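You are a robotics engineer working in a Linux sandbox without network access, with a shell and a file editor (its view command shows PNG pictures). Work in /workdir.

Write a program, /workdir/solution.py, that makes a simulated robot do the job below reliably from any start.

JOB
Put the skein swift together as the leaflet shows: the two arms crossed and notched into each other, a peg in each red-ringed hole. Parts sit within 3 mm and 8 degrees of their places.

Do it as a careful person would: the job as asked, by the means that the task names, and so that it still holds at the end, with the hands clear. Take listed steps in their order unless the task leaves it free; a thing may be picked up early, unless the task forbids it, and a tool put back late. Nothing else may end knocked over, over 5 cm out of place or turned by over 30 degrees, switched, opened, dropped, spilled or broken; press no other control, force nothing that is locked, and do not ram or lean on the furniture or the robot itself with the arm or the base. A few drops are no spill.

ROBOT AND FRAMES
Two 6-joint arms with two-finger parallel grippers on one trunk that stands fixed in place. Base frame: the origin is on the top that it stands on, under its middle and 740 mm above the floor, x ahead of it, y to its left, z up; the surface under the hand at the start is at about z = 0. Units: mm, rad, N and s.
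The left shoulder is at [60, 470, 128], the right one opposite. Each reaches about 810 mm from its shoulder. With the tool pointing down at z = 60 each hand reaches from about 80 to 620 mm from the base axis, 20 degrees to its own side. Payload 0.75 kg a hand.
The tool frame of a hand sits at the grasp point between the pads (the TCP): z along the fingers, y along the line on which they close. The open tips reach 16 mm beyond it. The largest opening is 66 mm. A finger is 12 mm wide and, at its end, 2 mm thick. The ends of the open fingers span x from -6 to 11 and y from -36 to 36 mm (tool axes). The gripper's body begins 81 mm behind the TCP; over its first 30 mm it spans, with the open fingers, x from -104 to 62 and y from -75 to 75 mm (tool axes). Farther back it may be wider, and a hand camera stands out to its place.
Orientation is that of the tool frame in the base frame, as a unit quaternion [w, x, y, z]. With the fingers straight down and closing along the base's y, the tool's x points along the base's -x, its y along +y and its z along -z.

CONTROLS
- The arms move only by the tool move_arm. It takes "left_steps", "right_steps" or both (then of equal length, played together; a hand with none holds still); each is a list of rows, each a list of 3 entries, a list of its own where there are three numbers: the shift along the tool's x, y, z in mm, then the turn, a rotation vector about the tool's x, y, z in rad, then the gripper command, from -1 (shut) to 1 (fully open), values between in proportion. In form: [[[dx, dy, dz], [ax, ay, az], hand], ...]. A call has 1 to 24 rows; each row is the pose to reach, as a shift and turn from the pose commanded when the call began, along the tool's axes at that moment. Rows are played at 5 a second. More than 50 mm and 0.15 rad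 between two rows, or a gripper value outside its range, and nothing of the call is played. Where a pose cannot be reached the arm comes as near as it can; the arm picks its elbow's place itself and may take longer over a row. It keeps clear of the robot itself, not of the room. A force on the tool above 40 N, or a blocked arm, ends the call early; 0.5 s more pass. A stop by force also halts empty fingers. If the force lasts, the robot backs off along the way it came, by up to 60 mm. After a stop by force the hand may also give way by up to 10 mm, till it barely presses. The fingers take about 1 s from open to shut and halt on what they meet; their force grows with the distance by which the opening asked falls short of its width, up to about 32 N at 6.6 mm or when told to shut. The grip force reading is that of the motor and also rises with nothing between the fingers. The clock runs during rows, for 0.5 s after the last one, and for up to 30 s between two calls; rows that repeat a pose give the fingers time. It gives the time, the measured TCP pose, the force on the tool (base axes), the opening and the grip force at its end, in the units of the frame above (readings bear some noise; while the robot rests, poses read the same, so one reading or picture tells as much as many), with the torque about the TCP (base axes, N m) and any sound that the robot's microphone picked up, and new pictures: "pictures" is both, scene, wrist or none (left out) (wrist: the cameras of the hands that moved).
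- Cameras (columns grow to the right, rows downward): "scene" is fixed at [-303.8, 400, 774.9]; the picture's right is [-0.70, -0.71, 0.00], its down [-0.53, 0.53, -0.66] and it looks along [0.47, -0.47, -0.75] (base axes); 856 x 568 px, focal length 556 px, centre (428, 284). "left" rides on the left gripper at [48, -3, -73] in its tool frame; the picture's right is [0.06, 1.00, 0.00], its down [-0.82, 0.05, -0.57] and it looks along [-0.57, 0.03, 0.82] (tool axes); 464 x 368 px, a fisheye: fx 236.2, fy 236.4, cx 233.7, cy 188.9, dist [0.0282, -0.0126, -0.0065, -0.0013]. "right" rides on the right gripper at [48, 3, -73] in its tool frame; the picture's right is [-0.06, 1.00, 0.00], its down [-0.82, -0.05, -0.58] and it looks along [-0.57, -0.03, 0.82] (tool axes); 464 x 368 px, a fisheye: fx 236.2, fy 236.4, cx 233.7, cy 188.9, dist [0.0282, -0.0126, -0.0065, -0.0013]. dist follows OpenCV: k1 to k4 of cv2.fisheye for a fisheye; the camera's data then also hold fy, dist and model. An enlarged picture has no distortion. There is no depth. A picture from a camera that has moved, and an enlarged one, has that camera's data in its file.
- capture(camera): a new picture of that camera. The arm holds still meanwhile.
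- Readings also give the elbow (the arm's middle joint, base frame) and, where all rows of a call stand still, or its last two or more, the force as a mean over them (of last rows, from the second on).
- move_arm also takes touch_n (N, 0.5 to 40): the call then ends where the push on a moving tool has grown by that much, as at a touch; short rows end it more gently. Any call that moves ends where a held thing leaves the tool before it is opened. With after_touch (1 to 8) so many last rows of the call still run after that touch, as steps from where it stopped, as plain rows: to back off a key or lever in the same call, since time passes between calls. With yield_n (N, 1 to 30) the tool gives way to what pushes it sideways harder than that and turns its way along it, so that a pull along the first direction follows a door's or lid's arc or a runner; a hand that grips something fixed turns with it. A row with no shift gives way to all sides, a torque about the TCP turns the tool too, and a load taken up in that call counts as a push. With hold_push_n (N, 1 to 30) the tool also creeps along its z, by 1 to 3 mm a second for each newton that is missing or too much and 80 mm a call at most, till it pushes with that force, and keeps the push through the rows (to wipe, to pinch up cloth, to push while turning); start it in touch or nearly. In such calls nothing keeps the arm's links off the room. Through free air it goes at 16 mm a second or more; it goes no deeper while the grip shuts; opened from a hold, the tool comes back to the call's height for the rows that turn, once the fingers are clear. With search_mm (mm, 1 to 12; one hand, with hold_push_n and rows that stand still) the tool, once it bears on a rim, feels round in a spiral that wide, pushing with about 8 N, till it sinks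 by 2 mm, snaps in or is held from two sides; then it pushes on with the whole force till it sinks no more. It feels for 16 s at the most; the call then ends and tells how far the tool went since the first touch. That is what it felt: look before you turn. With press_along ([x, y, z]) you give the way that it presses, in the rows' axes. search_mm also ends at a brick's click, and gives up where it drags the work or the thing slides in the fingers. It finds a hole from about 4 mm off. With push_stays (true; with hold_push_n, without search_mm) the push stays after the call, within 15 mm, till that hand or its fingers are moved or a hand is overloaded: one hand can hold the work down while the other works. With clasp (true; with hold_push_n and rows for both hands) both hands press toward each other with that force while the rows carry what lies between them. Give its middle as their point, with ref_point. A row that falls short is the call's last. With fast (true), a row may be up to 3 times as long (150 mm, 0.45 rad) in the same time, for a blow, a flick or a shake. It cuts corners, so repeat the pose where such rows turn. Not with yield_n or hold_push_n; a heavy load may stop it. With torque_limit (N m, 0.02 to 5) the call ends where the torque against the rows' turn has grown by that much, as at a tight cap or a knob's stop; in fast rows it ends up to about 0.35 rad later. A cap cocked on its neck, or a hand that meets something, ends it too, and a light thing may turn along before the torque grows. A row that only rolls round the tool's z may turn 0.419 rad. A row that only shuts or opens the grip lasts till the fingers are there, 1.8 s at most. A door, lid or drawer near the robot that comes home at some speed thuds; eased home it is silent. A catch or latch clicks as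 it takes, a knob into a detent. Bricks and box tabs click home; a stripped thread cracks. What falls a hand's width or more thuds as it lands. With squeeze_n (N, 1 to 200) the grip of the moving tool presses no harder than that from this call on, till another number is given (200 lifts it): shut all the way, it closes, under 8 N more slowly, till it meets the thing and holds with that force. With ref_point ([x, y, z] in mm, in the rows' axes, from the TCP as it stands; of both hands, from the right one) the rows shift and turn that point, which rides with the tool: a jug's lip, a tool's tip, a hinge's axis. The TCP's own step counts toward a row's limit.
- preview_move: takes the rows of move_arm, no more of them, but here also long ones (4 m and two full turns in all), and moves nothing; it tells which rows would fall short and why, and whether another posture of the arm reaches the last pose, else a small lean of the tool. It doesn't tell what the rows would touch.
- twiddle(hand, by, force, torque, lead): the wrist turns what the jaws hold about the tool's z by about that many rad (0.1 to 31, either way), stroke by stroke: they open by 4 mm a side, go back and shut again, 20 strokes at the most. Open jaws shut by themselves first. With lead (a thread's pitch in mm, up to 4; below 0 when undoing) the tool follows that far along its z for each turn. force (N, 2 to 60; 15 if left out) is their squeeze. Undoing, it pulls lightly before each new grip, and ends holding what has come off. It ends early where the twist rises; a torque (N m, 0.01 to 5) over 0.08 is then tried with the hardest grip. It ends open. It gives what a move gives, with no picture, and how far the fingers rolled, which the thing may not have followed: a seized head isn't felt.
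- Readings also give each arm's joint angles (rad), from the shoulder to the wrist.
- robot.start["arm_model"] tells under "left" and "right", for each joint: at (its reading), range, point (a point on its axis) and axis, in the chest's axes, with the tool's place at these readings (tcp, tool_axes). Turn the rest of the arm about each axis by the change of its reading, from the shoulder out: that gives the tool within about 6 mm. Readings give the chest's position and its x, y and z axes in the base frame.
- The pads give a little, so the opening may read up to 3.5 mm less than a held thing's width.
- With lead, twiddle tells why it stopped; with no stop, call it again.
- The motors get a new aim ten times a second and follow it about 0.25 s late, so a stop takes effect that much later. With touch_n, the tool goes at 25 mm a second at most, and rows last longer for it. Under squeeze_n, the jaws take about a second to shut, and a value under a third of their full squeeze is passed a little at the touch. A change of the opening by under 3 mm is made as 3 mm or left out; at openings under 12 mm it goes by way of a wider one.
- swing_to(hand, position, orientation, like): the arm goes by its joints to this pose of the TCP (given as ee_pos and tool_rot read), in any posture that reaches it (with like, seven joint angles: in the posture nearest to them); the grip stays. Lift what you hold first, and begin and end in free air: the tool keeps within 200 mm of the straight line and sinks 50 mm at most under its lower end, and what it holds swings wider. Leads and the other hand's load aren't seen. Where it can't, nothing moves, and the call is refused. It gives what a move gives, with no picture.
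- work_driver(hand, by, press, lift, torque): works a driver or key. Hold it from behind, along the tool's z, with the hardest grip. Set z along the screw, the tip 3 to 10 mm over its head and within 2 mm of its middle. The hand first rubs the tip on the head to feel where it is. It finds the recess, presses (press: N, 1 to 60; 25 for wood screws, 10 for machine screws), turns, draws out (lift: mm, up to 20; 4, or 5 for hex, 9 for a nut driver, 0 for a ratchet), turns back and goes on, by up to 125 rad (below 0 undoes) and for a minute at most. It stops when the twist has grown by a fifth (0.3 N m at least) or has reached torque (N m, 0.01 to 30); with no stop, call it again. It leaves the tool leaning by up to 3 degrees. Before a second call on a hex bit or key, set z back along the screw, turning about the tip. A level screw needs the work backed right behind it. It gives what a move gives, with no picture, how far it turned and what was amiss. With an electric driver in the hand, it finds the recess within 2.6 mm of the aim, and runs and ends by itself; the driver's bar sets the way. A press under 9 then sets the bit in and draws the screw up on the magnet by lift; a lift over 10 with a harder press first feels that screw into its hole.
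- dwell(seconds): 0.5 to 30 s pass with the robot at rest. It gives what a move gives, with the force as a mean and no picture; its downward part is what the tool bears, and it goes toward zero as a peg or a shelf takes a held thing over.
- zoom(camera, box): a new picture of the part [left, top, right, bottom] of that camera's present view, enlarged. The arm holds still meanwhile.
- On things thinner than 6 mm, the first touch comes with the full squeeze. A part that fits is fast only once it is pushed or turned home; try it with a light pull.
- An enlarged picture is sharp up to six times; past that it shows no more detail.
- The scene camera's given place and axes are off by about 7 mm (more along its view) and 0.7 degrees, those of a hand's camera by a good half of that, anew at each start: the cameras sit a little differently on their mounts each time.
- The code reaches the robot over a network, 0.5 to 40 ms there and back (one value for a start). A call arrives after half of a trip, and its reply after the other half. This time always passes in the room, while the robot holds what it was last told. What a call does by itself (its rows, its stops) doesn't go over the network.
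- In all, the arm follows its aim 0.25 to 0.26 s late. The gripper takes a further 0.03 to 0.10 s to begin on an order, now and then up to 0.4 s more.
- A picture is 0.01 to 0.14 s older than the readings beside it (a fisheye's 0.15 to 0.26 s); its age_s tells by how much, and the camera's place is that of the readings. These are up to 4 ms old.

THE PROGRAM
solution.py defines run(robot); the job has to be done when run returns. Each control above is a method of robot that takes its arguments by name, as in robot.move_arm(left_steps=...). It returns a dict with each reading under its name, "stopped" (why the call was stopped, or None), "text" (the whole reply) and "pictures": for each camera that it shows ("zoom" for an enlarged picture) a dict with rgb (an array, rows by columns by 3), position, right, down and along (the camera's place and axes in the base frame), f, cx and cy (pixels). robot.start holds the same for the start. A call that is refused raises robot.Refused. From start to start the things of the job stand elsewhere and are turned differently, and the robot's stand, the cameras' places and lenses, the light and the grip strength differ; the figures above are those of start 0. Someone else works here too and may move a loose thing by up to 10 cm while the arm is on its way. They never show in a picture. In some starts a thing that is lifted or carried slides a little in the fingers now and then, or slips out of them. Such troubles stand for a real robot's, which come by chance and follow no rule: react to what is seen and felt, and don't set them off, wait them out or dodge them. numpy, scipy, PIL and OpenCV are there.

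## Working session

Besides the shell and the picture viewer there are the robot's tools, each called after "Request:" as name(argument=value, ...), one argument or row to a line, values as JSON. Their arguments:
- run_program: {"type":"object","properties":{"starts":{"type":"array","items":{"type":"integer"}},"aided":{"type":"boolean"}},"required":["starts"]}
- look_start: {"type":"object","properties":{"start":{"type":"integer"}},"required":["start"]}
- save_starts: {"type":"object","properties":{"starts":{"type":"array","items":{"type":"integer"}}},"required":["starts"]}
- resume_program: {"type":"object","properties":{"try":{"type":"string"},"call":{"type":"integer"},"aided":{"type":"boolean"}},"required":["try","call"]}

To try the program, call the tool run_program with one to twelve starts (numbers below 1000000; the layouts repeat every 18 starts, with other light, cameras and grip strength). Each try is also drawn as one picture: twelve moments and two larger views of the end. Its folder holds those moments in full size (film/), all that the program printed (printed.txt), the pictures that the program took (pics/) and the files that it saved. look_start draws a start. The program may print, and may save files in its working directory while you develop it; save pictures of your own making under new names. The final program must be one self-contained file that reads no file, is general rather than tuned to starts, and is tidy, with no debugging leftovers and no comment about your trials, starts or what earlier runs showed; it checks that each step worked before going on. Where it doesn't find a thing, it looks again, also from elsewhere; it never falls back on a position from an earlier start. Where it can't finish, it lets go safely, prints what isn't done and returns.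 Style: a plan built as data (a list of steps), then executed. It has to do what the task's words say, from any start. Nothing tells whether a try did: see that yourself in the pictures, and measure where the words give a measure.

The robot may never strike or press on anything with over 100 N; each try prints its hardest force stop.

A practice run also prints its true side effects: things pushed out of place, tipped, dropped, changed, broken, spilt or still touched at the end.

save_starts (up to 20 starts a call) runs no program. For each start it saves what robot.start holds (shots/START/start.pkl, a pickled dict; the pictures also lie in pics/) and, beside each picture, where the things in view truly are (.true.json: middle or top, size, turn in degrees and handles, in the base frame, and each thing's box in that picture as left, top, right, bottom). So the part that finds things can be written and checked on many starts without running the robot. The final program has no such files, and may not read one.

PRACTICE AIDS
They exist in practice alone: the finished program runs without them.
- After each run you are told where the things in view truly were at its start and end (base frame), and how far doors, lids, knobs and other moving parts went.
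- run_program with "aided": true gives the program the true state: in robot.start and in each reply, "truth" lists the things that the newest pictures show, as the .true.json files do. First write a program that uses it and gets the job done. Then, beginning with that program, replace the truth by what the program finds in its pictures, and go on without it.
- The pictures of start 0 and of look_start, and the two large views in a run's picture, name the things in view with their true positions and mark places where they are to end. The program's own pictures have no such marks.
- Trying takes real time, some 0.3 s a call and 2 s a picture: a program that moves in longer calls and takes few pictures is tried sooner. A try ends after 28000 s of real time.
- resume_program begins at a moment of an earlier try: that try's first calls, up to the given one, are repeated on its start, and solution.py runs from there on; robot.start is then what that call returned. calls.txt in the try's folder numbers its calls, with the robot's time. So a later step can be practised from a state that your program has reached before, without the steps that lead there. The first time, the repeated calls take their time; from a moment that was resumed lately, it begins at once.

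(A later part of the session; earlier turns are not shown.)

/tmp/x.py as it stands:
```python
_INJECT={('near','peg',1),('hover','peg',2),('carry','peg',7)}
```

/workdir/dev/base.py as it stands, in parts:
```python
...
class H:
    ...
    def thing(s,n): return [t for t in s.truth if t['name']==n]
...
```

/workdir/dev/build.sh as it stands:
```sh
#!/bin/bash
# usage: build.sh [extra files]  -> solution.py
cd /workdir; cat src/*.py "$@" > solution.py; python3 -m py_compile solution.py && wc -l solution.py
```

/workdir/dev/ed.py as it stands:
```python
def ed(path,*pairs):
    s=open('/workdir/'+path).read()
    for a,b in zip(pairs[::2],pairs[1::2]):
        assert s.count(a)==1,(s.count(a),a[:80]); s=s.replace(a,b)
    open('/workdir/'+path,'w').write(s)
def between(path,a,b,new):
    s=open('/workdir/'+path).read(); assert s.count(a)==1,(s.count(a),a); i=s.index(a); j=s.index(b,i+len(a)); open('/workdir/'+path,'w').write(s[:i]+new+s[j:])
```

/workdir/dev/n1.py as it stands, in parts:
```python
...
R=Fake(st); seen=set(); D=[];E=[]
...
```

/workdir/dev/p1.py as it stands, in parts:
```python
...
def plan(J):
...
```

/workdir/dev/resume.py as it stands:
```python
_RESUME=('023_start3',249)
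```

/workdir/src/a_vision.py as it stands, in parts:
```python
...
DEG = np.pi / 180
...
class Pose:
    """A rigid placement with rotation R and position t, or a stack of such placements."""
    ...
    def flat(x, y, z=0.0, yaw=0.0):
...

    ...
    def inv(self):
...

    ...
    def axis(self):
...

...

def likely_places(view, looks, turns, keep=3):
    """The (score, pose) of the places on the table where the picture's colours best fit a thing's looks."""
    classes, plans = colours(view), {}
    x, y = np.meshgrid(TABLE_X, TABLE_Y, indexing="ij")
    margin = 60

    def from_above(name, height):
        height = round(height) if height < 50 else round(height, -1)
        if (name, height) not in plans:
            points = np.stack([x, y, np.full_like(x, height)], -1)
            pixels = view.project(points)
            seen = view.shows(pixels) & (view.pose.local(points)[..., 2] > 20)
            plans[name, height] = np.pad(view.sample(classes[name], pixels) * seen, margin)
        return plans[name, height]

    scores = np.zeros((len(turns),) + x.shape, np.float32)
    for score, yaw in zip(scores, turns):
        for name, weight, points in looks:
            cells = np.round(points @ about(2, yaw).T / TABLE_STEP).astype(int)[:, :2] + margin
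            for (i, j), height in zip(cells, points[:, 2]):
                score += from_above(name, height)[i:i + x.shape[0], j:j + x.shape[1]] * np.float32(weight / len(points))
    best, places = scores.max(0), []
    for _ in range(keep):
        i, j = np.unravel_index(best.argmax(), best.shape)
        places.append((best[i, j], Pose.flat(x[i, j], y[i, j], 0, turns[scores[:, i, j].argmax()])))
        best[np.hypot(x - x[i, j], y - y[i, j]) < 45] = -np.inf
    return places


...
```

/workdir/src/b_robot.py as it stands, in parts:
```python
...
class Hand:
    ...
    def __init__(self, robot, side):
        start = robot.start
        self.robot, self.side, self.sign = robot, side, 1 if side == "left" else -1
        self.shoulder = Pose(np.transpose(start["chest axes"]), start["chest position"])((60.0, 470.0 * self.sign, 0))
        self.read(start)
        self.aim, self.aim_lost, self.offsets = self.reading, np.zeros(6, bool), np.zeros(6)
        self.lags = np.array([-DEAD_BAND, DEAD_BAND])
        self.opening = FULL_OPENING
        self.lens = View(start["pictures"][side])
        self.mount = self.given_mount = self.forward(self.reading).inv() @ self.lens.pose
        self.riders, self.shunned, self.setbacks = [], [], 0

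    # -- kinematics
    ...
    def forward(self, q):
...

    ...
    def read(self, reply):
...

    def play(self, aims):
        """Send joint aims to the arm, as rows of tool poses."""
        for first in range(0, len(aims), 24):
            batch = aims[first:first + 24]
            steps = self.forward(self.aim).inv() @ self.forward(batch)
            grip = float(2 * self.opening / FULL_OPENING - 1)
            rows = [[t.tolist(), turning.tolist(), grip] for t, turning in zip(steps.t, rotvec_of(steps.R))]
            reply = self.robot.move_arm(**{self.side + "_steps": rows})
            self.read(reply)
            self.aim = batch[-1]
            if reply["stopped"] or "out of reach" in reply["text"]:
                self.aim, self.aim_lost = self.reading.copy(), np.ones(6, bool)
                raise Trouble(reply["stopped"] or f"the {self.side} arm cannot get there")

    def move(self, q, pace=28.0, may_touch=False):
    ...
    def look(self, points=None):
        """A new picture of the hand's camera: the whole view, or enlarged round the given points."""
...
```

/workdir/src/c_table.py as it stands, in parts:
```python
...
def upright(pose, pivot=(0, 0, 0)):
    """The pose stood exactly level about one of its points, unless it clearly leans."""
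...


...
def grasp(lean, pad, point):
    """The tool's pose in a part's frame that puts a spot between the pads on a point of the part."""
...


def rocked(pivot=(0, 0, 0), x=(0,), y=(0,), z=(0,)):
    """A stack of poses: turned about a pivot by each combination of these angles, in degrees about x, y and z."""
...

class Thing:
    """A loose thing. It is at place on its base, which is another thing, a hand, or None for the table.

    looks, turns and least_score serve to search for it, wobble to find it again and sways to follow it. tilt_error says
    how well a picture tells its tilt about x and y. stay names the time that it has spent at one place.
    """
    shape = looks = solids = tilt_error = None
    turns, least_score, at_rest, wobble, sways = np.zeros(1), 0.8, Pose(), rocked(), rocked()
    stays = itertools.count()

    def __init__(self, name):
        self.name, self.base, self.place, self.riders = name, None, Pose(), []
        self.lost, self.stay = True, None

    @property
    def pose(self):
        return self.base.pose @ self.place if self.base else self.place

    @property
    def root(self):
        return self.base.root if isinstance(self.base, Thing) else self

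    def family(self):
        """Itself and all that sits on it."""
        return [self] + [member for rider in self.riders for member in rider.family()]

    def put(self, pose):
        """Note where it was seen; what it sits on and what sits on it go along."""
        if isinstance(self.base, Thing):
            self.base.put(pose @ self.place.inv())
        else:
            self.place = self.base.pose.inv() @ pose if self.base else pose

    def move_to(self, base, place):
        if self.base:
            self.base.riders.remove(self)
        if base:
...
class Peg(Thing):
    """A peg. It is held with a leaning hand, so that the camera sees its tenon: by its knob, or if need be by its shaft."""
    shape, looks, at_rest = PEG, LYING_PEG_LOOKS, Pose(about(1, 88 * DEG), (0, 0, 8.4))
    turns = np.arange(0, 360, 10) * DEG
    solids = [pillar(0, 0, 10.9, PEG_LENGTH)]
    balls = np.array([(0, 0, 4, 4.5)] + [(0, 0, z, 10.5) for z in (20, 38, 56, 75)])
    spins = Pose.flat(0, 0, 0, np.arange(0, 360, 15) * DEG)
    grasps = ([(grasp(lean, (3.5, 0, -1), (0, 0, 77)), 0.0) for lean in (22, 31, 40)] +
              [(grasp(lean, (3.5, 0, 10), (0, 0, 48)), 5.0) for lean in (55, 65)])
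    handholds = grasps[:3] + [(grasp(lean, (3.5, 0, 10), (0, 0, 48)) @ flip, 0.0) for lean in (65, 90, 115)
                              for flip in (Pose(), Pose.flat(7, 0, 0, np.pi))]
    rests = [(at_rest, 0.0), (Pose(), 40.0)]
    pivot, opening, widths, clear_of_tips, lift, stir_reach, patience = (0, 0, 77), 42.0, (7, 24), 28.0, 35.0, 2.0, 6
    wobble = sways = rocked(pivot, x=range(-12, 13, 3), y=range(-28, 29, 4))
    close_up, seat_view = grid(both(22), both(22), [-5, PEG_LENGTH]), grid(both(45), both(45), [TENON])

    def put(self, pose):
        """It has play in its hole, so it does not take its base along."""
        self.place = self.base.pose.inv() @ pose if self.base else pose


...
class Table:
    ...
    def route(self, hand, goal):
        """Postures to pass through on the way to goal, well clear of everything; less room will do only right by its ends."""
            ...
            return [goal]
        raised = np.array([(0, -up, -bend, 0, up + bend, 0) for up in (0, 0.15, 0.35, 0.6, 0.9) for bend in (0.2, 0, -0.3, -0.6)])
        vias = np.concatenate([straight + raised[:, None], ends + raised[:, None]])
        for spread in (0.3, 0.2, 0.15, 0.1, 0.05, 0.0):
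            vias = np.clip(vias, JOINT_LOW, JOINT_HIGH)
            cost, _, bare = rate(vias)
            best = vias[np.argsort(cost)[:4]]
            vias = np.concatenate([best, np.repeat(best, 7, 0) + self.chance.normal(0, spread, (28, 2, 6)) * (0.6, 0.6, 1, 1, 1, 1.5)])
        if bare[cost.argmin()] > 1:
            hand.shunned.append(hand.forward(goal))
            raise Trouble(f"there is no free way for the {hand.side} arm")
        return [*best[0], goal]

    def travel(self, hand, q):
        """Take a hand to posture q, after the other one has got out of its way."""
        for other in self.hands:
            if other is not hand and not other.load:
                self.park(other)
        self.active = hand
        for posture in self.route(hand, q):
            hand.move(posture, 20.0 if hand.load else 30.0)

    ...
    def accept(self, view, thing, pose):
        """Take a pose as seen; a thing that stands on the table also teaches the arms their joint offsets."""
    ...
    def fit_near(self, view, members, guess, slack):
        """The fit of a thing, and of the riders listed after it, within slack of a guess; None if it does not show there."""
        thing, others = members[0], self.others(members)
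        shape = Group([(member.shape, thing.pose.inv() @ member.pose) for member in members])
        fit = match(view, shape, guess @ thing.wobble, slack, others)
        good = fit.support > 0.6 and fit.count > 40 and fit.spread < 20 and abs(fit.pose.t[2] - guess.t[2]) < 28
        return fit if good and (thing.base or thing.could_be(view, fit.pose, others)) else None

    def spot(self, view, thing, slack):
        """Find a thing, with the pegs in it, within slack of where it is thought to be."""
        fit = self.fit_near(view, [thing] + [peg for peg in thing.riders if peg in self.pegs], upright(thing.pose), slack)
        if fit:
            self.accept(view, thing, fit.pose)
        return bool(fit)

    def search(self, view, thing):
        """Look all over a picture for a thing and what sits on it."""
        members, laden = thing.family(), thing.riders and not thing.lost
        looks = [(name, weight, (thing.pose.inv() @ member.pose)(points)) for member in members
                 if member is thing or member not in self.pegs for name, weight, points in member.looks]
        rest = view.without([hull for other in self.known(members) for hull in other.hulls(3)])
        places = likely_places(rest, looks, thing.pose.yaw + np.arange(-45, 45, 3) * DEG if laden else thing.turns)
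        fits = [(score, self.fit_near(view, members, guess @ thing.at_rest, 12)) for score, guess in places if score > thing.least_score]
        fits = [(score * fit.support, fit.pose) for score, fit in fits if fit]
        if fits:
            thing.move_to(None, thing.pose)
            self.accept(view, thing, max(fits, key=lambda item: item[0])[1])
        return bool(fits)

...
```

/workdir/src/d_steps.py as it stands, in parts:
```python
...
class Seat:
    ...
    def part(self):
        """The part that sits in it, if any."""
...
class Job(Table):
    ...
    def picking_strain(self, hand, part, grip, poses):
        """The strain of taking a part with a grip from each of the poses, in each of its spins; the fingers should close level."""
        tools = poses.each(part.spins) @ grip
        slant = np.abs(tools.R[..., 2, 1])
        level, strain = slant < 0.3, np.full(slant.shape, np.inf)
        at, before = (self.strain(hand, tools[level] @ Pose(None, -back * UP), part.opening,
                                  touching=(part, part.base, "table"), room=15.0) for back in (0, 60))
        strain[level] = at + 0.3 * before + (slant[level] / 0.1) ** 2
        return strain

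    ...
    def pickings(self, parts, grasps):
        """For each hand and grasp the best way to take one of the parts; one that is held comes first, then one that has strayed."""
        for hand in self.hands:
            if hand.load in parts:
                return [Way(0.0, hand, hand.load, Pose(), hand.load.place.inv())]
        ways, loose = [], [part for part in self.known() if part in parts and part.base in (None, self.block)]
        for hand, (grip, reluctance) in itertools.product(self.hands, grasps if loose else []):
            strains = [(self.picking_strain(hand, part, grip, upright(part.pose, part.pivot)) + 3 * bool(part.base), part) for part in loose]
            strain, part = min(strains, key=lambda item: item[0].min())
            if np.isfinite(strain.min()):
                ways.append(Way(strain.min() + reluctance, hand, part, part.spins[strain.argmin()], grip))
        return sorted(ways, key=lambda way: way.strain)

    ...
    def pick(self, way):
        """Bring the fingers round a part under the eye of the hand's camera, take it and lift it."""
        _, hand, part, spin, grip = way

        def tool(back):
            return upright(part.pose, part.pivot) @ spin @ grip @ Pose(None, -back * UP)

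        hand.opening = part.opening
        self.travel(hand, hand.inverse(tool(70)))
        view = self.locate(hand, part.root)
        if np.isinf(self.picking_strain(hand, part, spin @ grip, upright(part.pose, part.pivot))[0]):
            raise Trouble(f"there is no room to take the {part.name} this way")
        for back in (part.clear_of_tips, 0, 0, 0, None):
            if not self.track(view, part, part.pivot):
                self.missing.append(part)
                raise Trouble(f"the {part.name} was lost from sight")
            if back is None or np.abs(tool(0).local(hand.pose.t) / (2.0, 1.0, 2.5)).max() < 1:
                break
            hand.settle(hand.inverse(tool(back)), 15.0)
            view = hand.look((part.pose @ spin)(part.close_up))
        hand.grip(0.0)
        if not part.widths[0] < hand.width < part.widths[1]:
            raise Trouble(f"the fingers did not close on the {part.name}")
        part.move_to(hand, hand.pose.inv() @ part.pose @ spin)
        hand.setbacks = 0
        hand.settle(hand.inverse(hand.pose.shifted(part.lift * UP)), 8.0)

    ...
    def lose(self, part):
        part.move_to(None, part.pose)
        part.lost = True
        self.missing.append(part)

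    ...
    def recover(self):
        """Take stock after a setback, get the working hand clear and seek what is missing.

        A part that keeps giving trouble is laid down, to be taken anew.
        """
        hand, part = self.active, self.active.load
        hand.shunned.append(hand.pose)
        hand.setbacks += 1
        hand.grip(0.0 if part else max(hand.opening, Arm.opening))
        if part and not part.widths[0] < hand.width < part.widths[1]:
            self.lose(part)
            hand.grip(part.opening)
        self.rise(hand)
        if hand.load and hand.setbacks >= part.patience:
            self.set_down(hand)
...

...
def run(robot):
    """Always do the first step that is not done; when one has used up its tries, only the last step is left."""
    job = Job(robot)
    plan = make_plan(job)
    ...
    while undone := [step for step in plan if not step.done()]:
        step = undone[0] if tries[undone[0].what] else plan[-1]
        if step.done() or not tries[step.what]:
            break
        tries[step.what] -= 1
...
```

View /workdir/v/a.png

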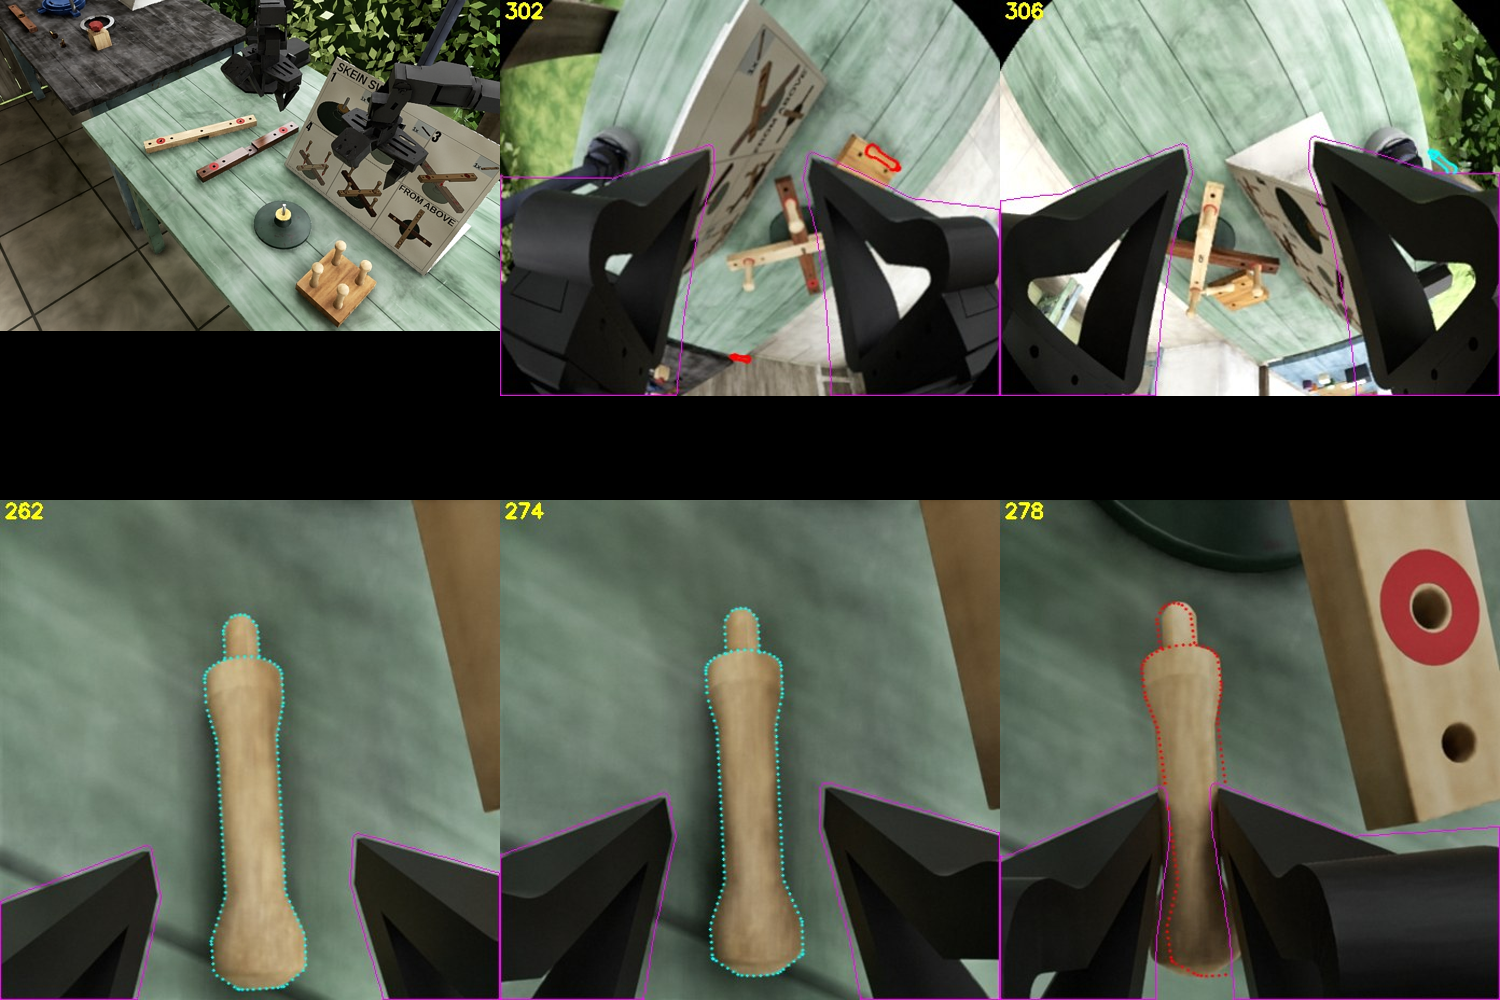

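```bash
cd /workdir && python3 - <<'E'
exec(open('dev/ed.py').read())
ed('src/c_table.py',
'''    def put(self, pose):
        """It has play in its hole, so it does not take its base along."""
        self.place = self.base.pose.inv() @ pose if self.base else pose
''','''    def put(self, pose):
        """It has play in its hole, so it does not take its base along."""
        self.place = self.base.pose.inv() @ pose if self.base else pose

    @property
    def stance(self):
        """When it lies, its x is taken to point down."""
        pose = super().stance
        return pose if pose.axis[2] > 0.9 else pose @ Pose.flat(0, 0, 0, np.arctan2(-pose.R[2, 1], -pose.R[2, 0]))
''',
'''    @property
    def root(self):''','''    @property
    def stance(self):
        """The pose to go by in taking it."""
        return upright(self.pose, self.pivot)

    @property
    def root(self):''',
"    turns, least_score, at_rest, wobble, sways = np.zeros(1), 0.8, Pose(), rocked(), rocked()\n",
"    turns, least_score, least_support, at_rest, pivot = np.zeros(1), 0.8, 0.6, Pose(), (0, 0, 0)\n    wobble = sways = rocked()\n",
"    turns = np.arange(0, 360, 10) * DEG\n","    turns, least_support = np.arange(0, 360, 10) * DEG, 0.7\n",
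"fit.support > 0.6 and fit.count > 40","fit.support > thing.least_support and fit.count > 40",
"[(grasp(lean, (3.5, 0, 10), (0, 0, 48)), 5.0)","[(grasp(lean, (3.5, 0, 11.5), (0, 0, 48)), 5.0)",
"[(grasp(lean, (3.5, 0, 10), (0, 0, 48)) @ flip","[(grasp(lean, (3.5, 0, 11.5), (0, 0, 48)) @ flip",
'''        """Look all over a picture for a thing and what sits on it."""''','''        """Look over a picture for a thing and what sits on it; once it has been seen, it cannot have got far."""''',
'''        places = likely_places(rest, looks, thing.pose.yaw + np.arange(-45, 45, 3) * DEG if laden else thing.turns)
''','''        turns = thing.pose.yaw + np.arange(-45, 45, 3) * DEG if laden else thing.turns
        places = likely_places(rest, looks, turns, thing.pose.t, 220.0 if thing.seen else np.inf)
''',
"        self.lost, self.stay = True, None\n","        self.lost, self.seen, self.stay = True, False, None\n",
'''        if fit:
            self.accept(view, thing, fit.pose)
        return bool(fit)
''','''        if fit:
            self.accept(view, thing, fit.pose)
            thing.seen = True
        return bool(fit)
''',
'''        if bare[cost.argmin()] > 1:
            hand.shunned.append(hand.forward(goal))
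''','''        if bare[cost.argmin()] > 1:
''',
'''        self.active = hand
        for posture in self.route(hand, q):''','''        self.active, hand.goal = hand, hand.forward(q)
        for posture in self.route(hand, q):''')
ed('src/a_vision.py','''def likely_places(view, looks, turns, keep=3):
    """The (score, pose) of the places on the table where the picture's colours best fit a thing's looks."""''','''def likely_places(view, looks, turns, centre, radius, keep=3):
    """The (score, pose) of the places on the table, within radius of centre, where the picture's colours best fit a thing's looks."""''',
"    best, places = scores.max(0), []\n","    best, places = np.where(np.hypot(x - centre[0], y - centre[1]) < radius, scores.max(0), -np.inf), []\n")
ed('src/b_robot.py',"        self.riders, self.shunned, self.setbacks = [], [], 0\n","        self.riders, self.goal, self.shunned, self.setbacks, self.knocks = [], self.pose, [], 0, 0\n",
'''                self.aim, self.aim_lost = self.reading.copy(), np.ones(6, bool)
''','''                self.aim, self.aim_lost = self.reading.copy(), np.ones(6, bool)
                self.knocks += any(word in (reply["stopped"] or "") for word in ("force", "blocked"))
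''')
ed('src/d_steps.py',"slant < 0.3,","slant < 0.2,",
"self.picking_strain(hand, part, grip, upright(part.pose, part.pivot)) + 3","self.picking_strain(hand, part, grip, part.stance) + 3",
"            return upright(part.pose, part.pivot) @ spin @ grip @","            return part.stance @ spin @ grip @",
"spin @ grip, upright(part.pose, part.pivot))[0])","spin @ grip, part.stance)[0])",
"hand.look((part.pose @ spin)(part.close_up))","hand.look((part.stance @ spin)(part.close_up))",
"hand.pose.inv() @ part.pose @ spin)","hand.pose.inv() @ part.stance @ spin)",
"        hand.shunned.append(hand.pose)\n","        hand.shunned.append(hand.goal)\n",
"        part.lost = True\n","        part.lost = part.seen = True\n",
'''    """Always do the first step that is not done; when one has used up its tries, only the last step is left."""''',
'''    """Always do the first step that is not done; when it has used up its tries, or the arms keep knocking, only the last step is left."""''',
"        step = undone[0] if tries[undone[0].what] else plan[-1]\n","        step = undone[0] if tries[undone[0].what] and sum(hand.knocks for hand in job.hands) < 4 else plan[-1]\n")
E
grep -n "\.seen\|stay" src/c_table.py | head -30
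```

```text
55:    how well a picture tells its tilt about x and y. stay names the time that it has spent at one place.
60:    stays = itertools.count()
64:        self.lost, self.seen, self.stay = True, False, None
95:        self.base, self.place, self.lost, self.stay = base, place, False, next(self.stays)
186:Sighting = namedtuple("Sighting", "arm stay reading R t tilt_error")
336:        """Fit both arms' joint offsets, and where things stood in each stay, to all that was seen.
340:        arm, stay, readings, R, t, tilt_errors = map(np.array, zip(*self.sightings))
341:        stays = sorted({*stay, *self.anchors})
342:        anchors = np.array([self.anchors.get(key, (np.nan, np.nan)) for key in stays])
343:        index, far = np.searchsorted(stays, stay), np.linalg.norm(t, axis=1, keepdims=True)
362:        self.scene_shift, self.places = x[12:14], dict(zip(stays, x[14:].reshape(-1, 2)))
367:            if thing.stay in self.places:
368:                thing.put(Pose.flat(*self.places[thing.stay], 0, thing.pose.yaw))
375:            self.anchors[thing.stay] = pose.t[:2] - self.scene_shift
378:            self.sightings.append(Sighting(self.hands.index(hand), thing.stay, hand.reading, seen.R, seen.t, thing.tilt_error))
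396:            thing.seen = True
406:        places = likely_places(rest, looks, turns, thing.pose.t, 220.0 if thing.seen else np.inf)
```

```bash
cd /workdir && python3 - <<'E'
exec(open('dev/ed.py').read())
ed('src/c_table.py',"        self.lost, self.seen, self.stay = True, False, None\n","        self.lost, self.stay = True, None\n",
"            thing.seen = True\n","",
"220.0 if thing.seen else np.inf","thing.range",
'"""Look over a picture for a thing and what sits on it; once it has been seen, it cannot have got far."""','"""Look all over a picture for a thing and what sits on it."""',
"    turns, least_score, least_support, at_rest, pivot = np.zeros(1), 0.8, 0.6, Pose(), (0, 0, 0)\n","    turns, range, least_score, least_support, at_rest, pivot = np.zeros(1), np.inf, 0.8, 0.6, Pose(), (0, 0, 0)\n",
"    turns, least_support = np.arange(0, 360, 10) * DEG, 0.7\n","    turns, range, least_support = np.arange(0, 360, 10) * DEG, 220.0, 0.7\n")
s=open('src/c_table.py').read().replace('thing.range','thing.roams').replace('turns, range, least','turns, roams, least'); open('src/c_table.py','w').write(s)
ed('src/d_steps.py',"        part.lost = part.seen = True\n","        part.lost = True\n")
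ed('src/c_table.py','''    looks, turns and least_score serve to search for it, wobble to find it again and sways to follow it. tilt_error says
    how well a picture tells its tilt about x and y. stay names the time that it has spent at one place.
''','''    It is searched for by its looks, in each of its turns, as far as it roams; wobble serves to find it again and sways to
    follow it. tilt_error says how well a picture tells its tilt about x and y. stay names the time that it has spent at one place.

    A part is taken with one of its grasps, in any of its spins; its handholds only serve to lay it elsewhere, in one of its rests.
    Each grasp, handhold and rest comes with a reluctance to use it.
''')
E
echo "_INJECT={('lift','peg',1),('lift','peg',3),('lift','peg',5),('carry','dark',1),('near','pale',1)}" > /tmp/x.py; dev/build.sh dev/hook.py /tmp/x.py
```

```text
1889 solution.py
```

Request:
run_program(
  starts=[4,6,9,13],
)

```text
start 4: the program ran to its end; ended at 1097 s after 590 calls; force stops 0; side effects: none; picture: runs/027_start4/film.png
truly, at the start (base frame, mm): swift foot middle [182.0, -70.0, 38.0], turned -53.0 degrees; dark arm middle [129.0, 178.0, 10.0], turned 12.0 degrees; pale arm middle [147.0, 309.0, 10.0], turned 13.0 degrees; swift peg middle [155.0, -254.0, 54.0], turned -72.0 degrees; swift peg middle [221.0, -232.0, 54.0], turned -72.0 degrees; swift peg middle [174.0, -311.0, 54.0], turned -72.0 degrees; swift peg middle [240.0, -289.0, 54.0], turned -72.0 degrees; swift leaflet middle [527.0, -58.0, 133.0], turned -89.0 degrees; peg block middle [197.0, -272.0, 12.0], turned -72.0 degrees
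truly, at the end (base frame, mm): swift foot middle [182.0, -70.0, 38.0], turned -53.0 degrees; dark arm middle [181.0, -70.0, 54.0], turned 129.0 degrees; pale arm middle [158.0, -30.0, 63.0], turned 33.0 degrees; swift peg middle [155.0, -254.0, 54.0], turned -72.0 degrees; swift peg middle [221.0, -232.0, 54.0], turned -72.0 degrees; swift peg middle [174.0, -311.0, 54.0], turned -72.0 degrees; swift peg middle [240.0, -289.0, 54.0], turned -72.0 degrees; peg block middle [197.0, -272.0, 12.0], turned -72.0 degrees
[33] inject carry dark arm
[34] put the dark arm on the foot's pin: dropped
[96] inject near pale arm
[97] notch the pale arm into the dark one: dropped
[138] notch the pale arm into the dark one: no hand can fetch the part and bring it to its place
[179] notch the pale arm into the dark one: no hand can fetch the part and bring it to its place
[220] notch the pale arm into the dark one: no hand can fetch the part and bring it to its place
[261] notch the pale arm into the dark one: no hand can fetch the part and bring it to its place
[302] notch the pale arm into the dark one: no hand can fetch the part and bring it to its place
[343] notch the pale arm into the dark one: no hand can fetch the part and bring it to its place
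[384] notch the pale arm into the dark one: no hand can fetch the part and bring it to its place
[425] notch the pale arm into the dark one: no hand can fetch the part and bring it to its place
[466] notch the pale arm into the dark one: no hand can fetch the part and bring it to its place
[507] notch the pale arm into the dark one: no hand can fetch the part and bring it to its place
[548] notch the pale arm into the dark one: no hand can fetch the part and bring it to its place
[590] Not done: notch the pale arm into the dark one; put peg 1 of 4 in a red-ringed hole; put peg 2 of 4 in a red-ringed hole; put peg 3 of 4 in a red-ringed hole; put peg 4 of 4 in a red-ringed hole; look over the swift
[590] robot time 1096.6 cpu 124

start 6: the program ran to its end; ended at 151 s after 62 calls; force stops 0; side effects: none; picture: runs/027_start6/film.png
truly, at the start (base frame, mm): swift foot middle [161.0, 65.0, 38.0], turned 53.0 degrees; dark arm middle [85.0, -197.0, 10.0], turned -180.0 degrees; pale arm middle [83.0, -306.0, 10.0], turned -170.0 degrees; swift peg middle [200.0, 282.0, 54.0], turned 114.0 degrees; swift peg middle [136.0, 254.0, 54.0], turned 114.0 degrees; swift peg middle [175.0, 337.0, 54.0], turned 114.0 degrees; swift peg middle [111.0, 309.0, 54.0], turned 114.0 degrees; peg block middle [156.0, 295.0, 12.0], turned 114.0 degrees
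truly, at the end (base frame, mm): swift foot middle [161.0, 65.0, 38.0], turned 53.0 degrees; dark arm middle [83.0, -256.0, 10.0], turned -171.0 degrees; pale arm middle [83.0, -305.0, 10.0], turned -170.0 degrees; swift peg middle [200.0, 282.0, 54.0], turned 114.0 degrees; swift peg middle [136.0, 254.0, 54.0], turned 114.0 degrees; swift peg middle [175.0, 337.0, 54.0], turned 114.0 degrees; swift peg middle [111.0, 309.0, 54.0], turned 114.0 degrees; peg block middle [156.0, 295.0, 12.0], turned 114.0 degrees
[42] inject carry dark arm
[43] put the dark arm on the foot's pin: dropped
[49] put the dark arm on the foot's pin: no hand can fetch the part and bring it to its place
[51] put the dark arm on the foot's pin: no hand can fetch the part and bring it to its place
[52] put the dark arm on the foot's pin: no hand can fetch the part and bring it to its place
[53] put the dark arm on the foot's pin: no hand can fetch the part and bring it to its place
[54] put the dark arm on the foot's pin: no hand can fetch the part and bring it to its place
[55] put the dark arm on the foot's pin: no hand can fetch the part and bring it to its place
[56] put the dark arm on the foot's pin: no hand can fetch the part and bring it to its place
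[57] put the dark arm on the foot's pin: no hand can fetch the part and bring it to its place
[58] put the dark arm on the foot's pin: no hand can fetch the part and bring it to its place
[59] put the dark arm on the foot's pin: no hand can fetch the part and bring it to its place
[60] put the dark arm on the foot's pin: no hand can fetch the part and bring it to its place
[62] Not done: put the dark arm on the foot's pin; notch the pale arm into the dark one; put peg 1 of 4 in a red-ringed hole; put peg 2 of 4 in a red-ringed hole; put peg 3 of 4 in a red-ringed hole; put peg 4 of 4 in a red-ringed hole; look over the swift
[62] robot time 151.4 cpu 50

start 9: the program ran to its end; ended at 485 s after 246 calls; force stops 0; side effects: none; picture: runs/027_start9/film.png
truly, at the start (base frame, mm): swift foot middle [171.0, 12.0, 38.0], turned -82.0 degrees; dark arm middle [145.0, 240.0, 10.0], turned 9.0 degrees; pale arm middle [183.0, 352.0, 10.0], turned 6.0 degrees; swift peg middle [185.0, -272.0, 54.0], turned -92.0 degrees; swift peg middle [255.0, -274.0, 54.0], turned -92.0 degrees; swift peg middle [183.0, -332.0, 54.0], turned -92.0 degrees; swift peg middle [253.0, -334.0, 54.0], turned -92.0 degrees; swift leaflet middle [456.0, -4.0, 133.0], turned -96.0 degrees; peg block middle [219.0, -303.0, 12.0], turned -92.0 degrees
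truly, at the end (base frame, mm): swift foot middle [171.0, 12.0, 38.0], turned -82.0 degrees; dark arm middle [172.0, 11.0, 55.0], turned 126.0 degrees; pale arm middle [201.0, -26.0, 58.0], turned 37.0 degrees; swift peg middle [185.0, -272.0, 54.0], turned -92.0 degrees; swift peg middle [255.0, -274.0, 54.0], turned -92.0 degrees; swift peg middle [183.0, -332.0, 54.0], turned -92.0 degrees; swift peg middle [253.0, -334.0, 54.0], turned -92.0 degrees; peg block middle [219.0, -303.0, 12.0], turned -92.0 degrees
[32] inject carry dark arm
[33] put the dark arm on the foot's pin: dropped
[46] put the dark arm on the foot's pin: stopped in row 9 (left hand): the held thing left the tool; the commanded pose is now the measured one
[101] notch the pale arm into the dark one: stopped in row 5 (left hand): the held thing left the tool; the commanded pose is now the measured one
[121] inject near pale arm
[122] notch the pale arm into the dark one: dropped
[131] notch the pale arm into the dark one: the pale arm is not where it was
[148] notch the pale arm into the dark one: the pale arm is not where it was
[160] notch the pale arm into the dark one: the pale arm is not where it was
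[172] notch the pale arm into the dark one: the pale arm is not where it was
[183] notch the pale arm into the dark one: the pale arm is not where it was
[194] notch the pale arm into the dark one: the pale arm is not where it was
[205] notch the pale arm into the dark one: the pale arm is not where it was
[213] notch the pale arm into the dark one: the pale arm is not where it was
[230] notch the pale arm into the dark one: the pale arm is not where it was
[238] notch the pale arm into the dark one: the pale arm is not where it was
[246] Not done: notch the pale arm into the dark one; put peg 1 of 4 in a red-ringed hole; put peg 2 of 4 in a red-ringed hole; put peg 3 of 4 in a red-ringed hole; put peg 4 of 4 in a red-ringed hole; look over the swift
[246] robot time 484.9 cpu 95

start 13: the program ran to its end; ended at 407 s after 236 calls; force stops 0; side effects: none; picture: runs/027_start13/film.png
truly, at the start (base frame, mm): swift foot middle [413.0, 12.0, 38.0], turned 65.0 degrees; dark arm middle [320.0, -216.0, 10.0], turned 177.0 degrees; pale arm middle [381.0, -354.0, 10.0], turned 161.0 degrees; swift peg middle [474.0, 168.0, 54.0], turned 94.0 degrees; swift peg middle [405.0, 163.0, 54.0], turned 94.0 degrees; swift peg middle [471.0, 227.0, 54.0], turned 94.0 degrees; swift peg middle [401.0, 223.0, 54.0], turned 94.0 degrees; swift leaflet middle [184.0, 86.0, 133.0], turned 91.0 degrees; peg block middle [438.0, 195.0, 12.0], turned 94.0 degrees
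truly, at the end (base frame, mm): swift foot middle [413.0, 12.0, 38.0], turned 65.0 degrees; dark arm middle [414.0, 11.0, 54.0], turned 139.0 degrees; pale arm middle [451.0, -23.0, 58.0], turned 48.0 degrees; swift peg middle [474.0, 168.0, 54.0], turned 94.0 degrees; swift peg middle [405.0, 163.0, 54.0], turned 94.0 degrees; swift peg middle [471.0, 227.0, 54.0], turned 94.0 degrees; swift peg middle [401.0, 223.0, 54.0], turned 94.0 degrees; peg block middle [438.0, 195.0, 12.0], turned 94.0 degrees
[35] inject carry dark arm
[36] put the dark arm on the foot's pin: dropped
[41] put the dark arm on the foot's pin: the dark arm is not where it was
[48] put the dark arm on the foot's pin: the dark arm is not where it was
[141] inject near pale arm
[142] notch the pale arm into the dark one: dropped
[160] notch the pale arm into the dark one: the pale arm is not where it was
[167] notch the pale arm into the dark one: the pale arm is not where it was
[174] notch the pale arm into the dark one: the pale arm is not where it was
[181] notch the pale arm into the dark one: the pale arm is not where it was
[188] notch the pale arm into the dark one: the pale arm is not where it was
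[195] notch the pale arm into the dark one: the pale arm is not where it was
[202] notch the pale arm into the dark one: the pale arm is not where it was
[209] notch the pale arm into the dark one: the pale arm is not where it was
[216] notch the pale arm into the dark one: the pale arm is not where it was
[223] notch the pale arm into the dark one: the pale arm is not where it was
[230] notch the pale arm into the dark one: the pale arm is not where it was
[236] Not done: notch the pale arm into the dark one; put peg 1 of 4 in a red-ringed hole; put peg 2 of 4 in a red-ringed hole; put peg 3 of 4 in a red-ringed hole; put peg 4 of 4 in a red-ringed hole; look over the swift
[236] robot time 407.2 cpu 85
```

```bash
cd /workdir; ls; wc -l src/*.py; cat dev/build.sh; cat dev/res.sh; cat dev/ed.py
```

```text
__pycache__
bak
dev
pics
runs
shots
solution.py
src
start0
v
  572 src/a_vision.py
  206 src/b_robot.py
  427 src/c_table.py
  543 src/d_steps.py
 1748 total
#!/bin/bash
# usage: build.sh [extra files]  -> solution.py
cd /workdir; cat src/*.py "$@" > solution.py; python3 -m py_compile solution.py && wc -l solution.py
#!/bin/bash
# usage: res.sh run n [extra files]
cd /workdir; echo "_RESUME=('$1',$2)" > dev/resume.py; shift 2; dev/build.sh dev/hook.py dev/resume.py "$@"
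def ed(path,*pairs):
    s=open('/workdir/'+path).read()
    for a,b in zip(pairs[::2],pairs[1::2]):
        assert s.count(a)==1,(s.count(a),a[:80]); s=s.replace(a,b)
    open('/workdir/'+path,'w').write(s)
def between(path,a,b,new):
    s=open('/workdir/'+path).read(); assert s.count(a)==1,(s.count(a),a); i=s.index(a); j=s.index(b,i+len(a)); open('/workdir/'+path,'w').write(s[:i]+new+s[j:])
```

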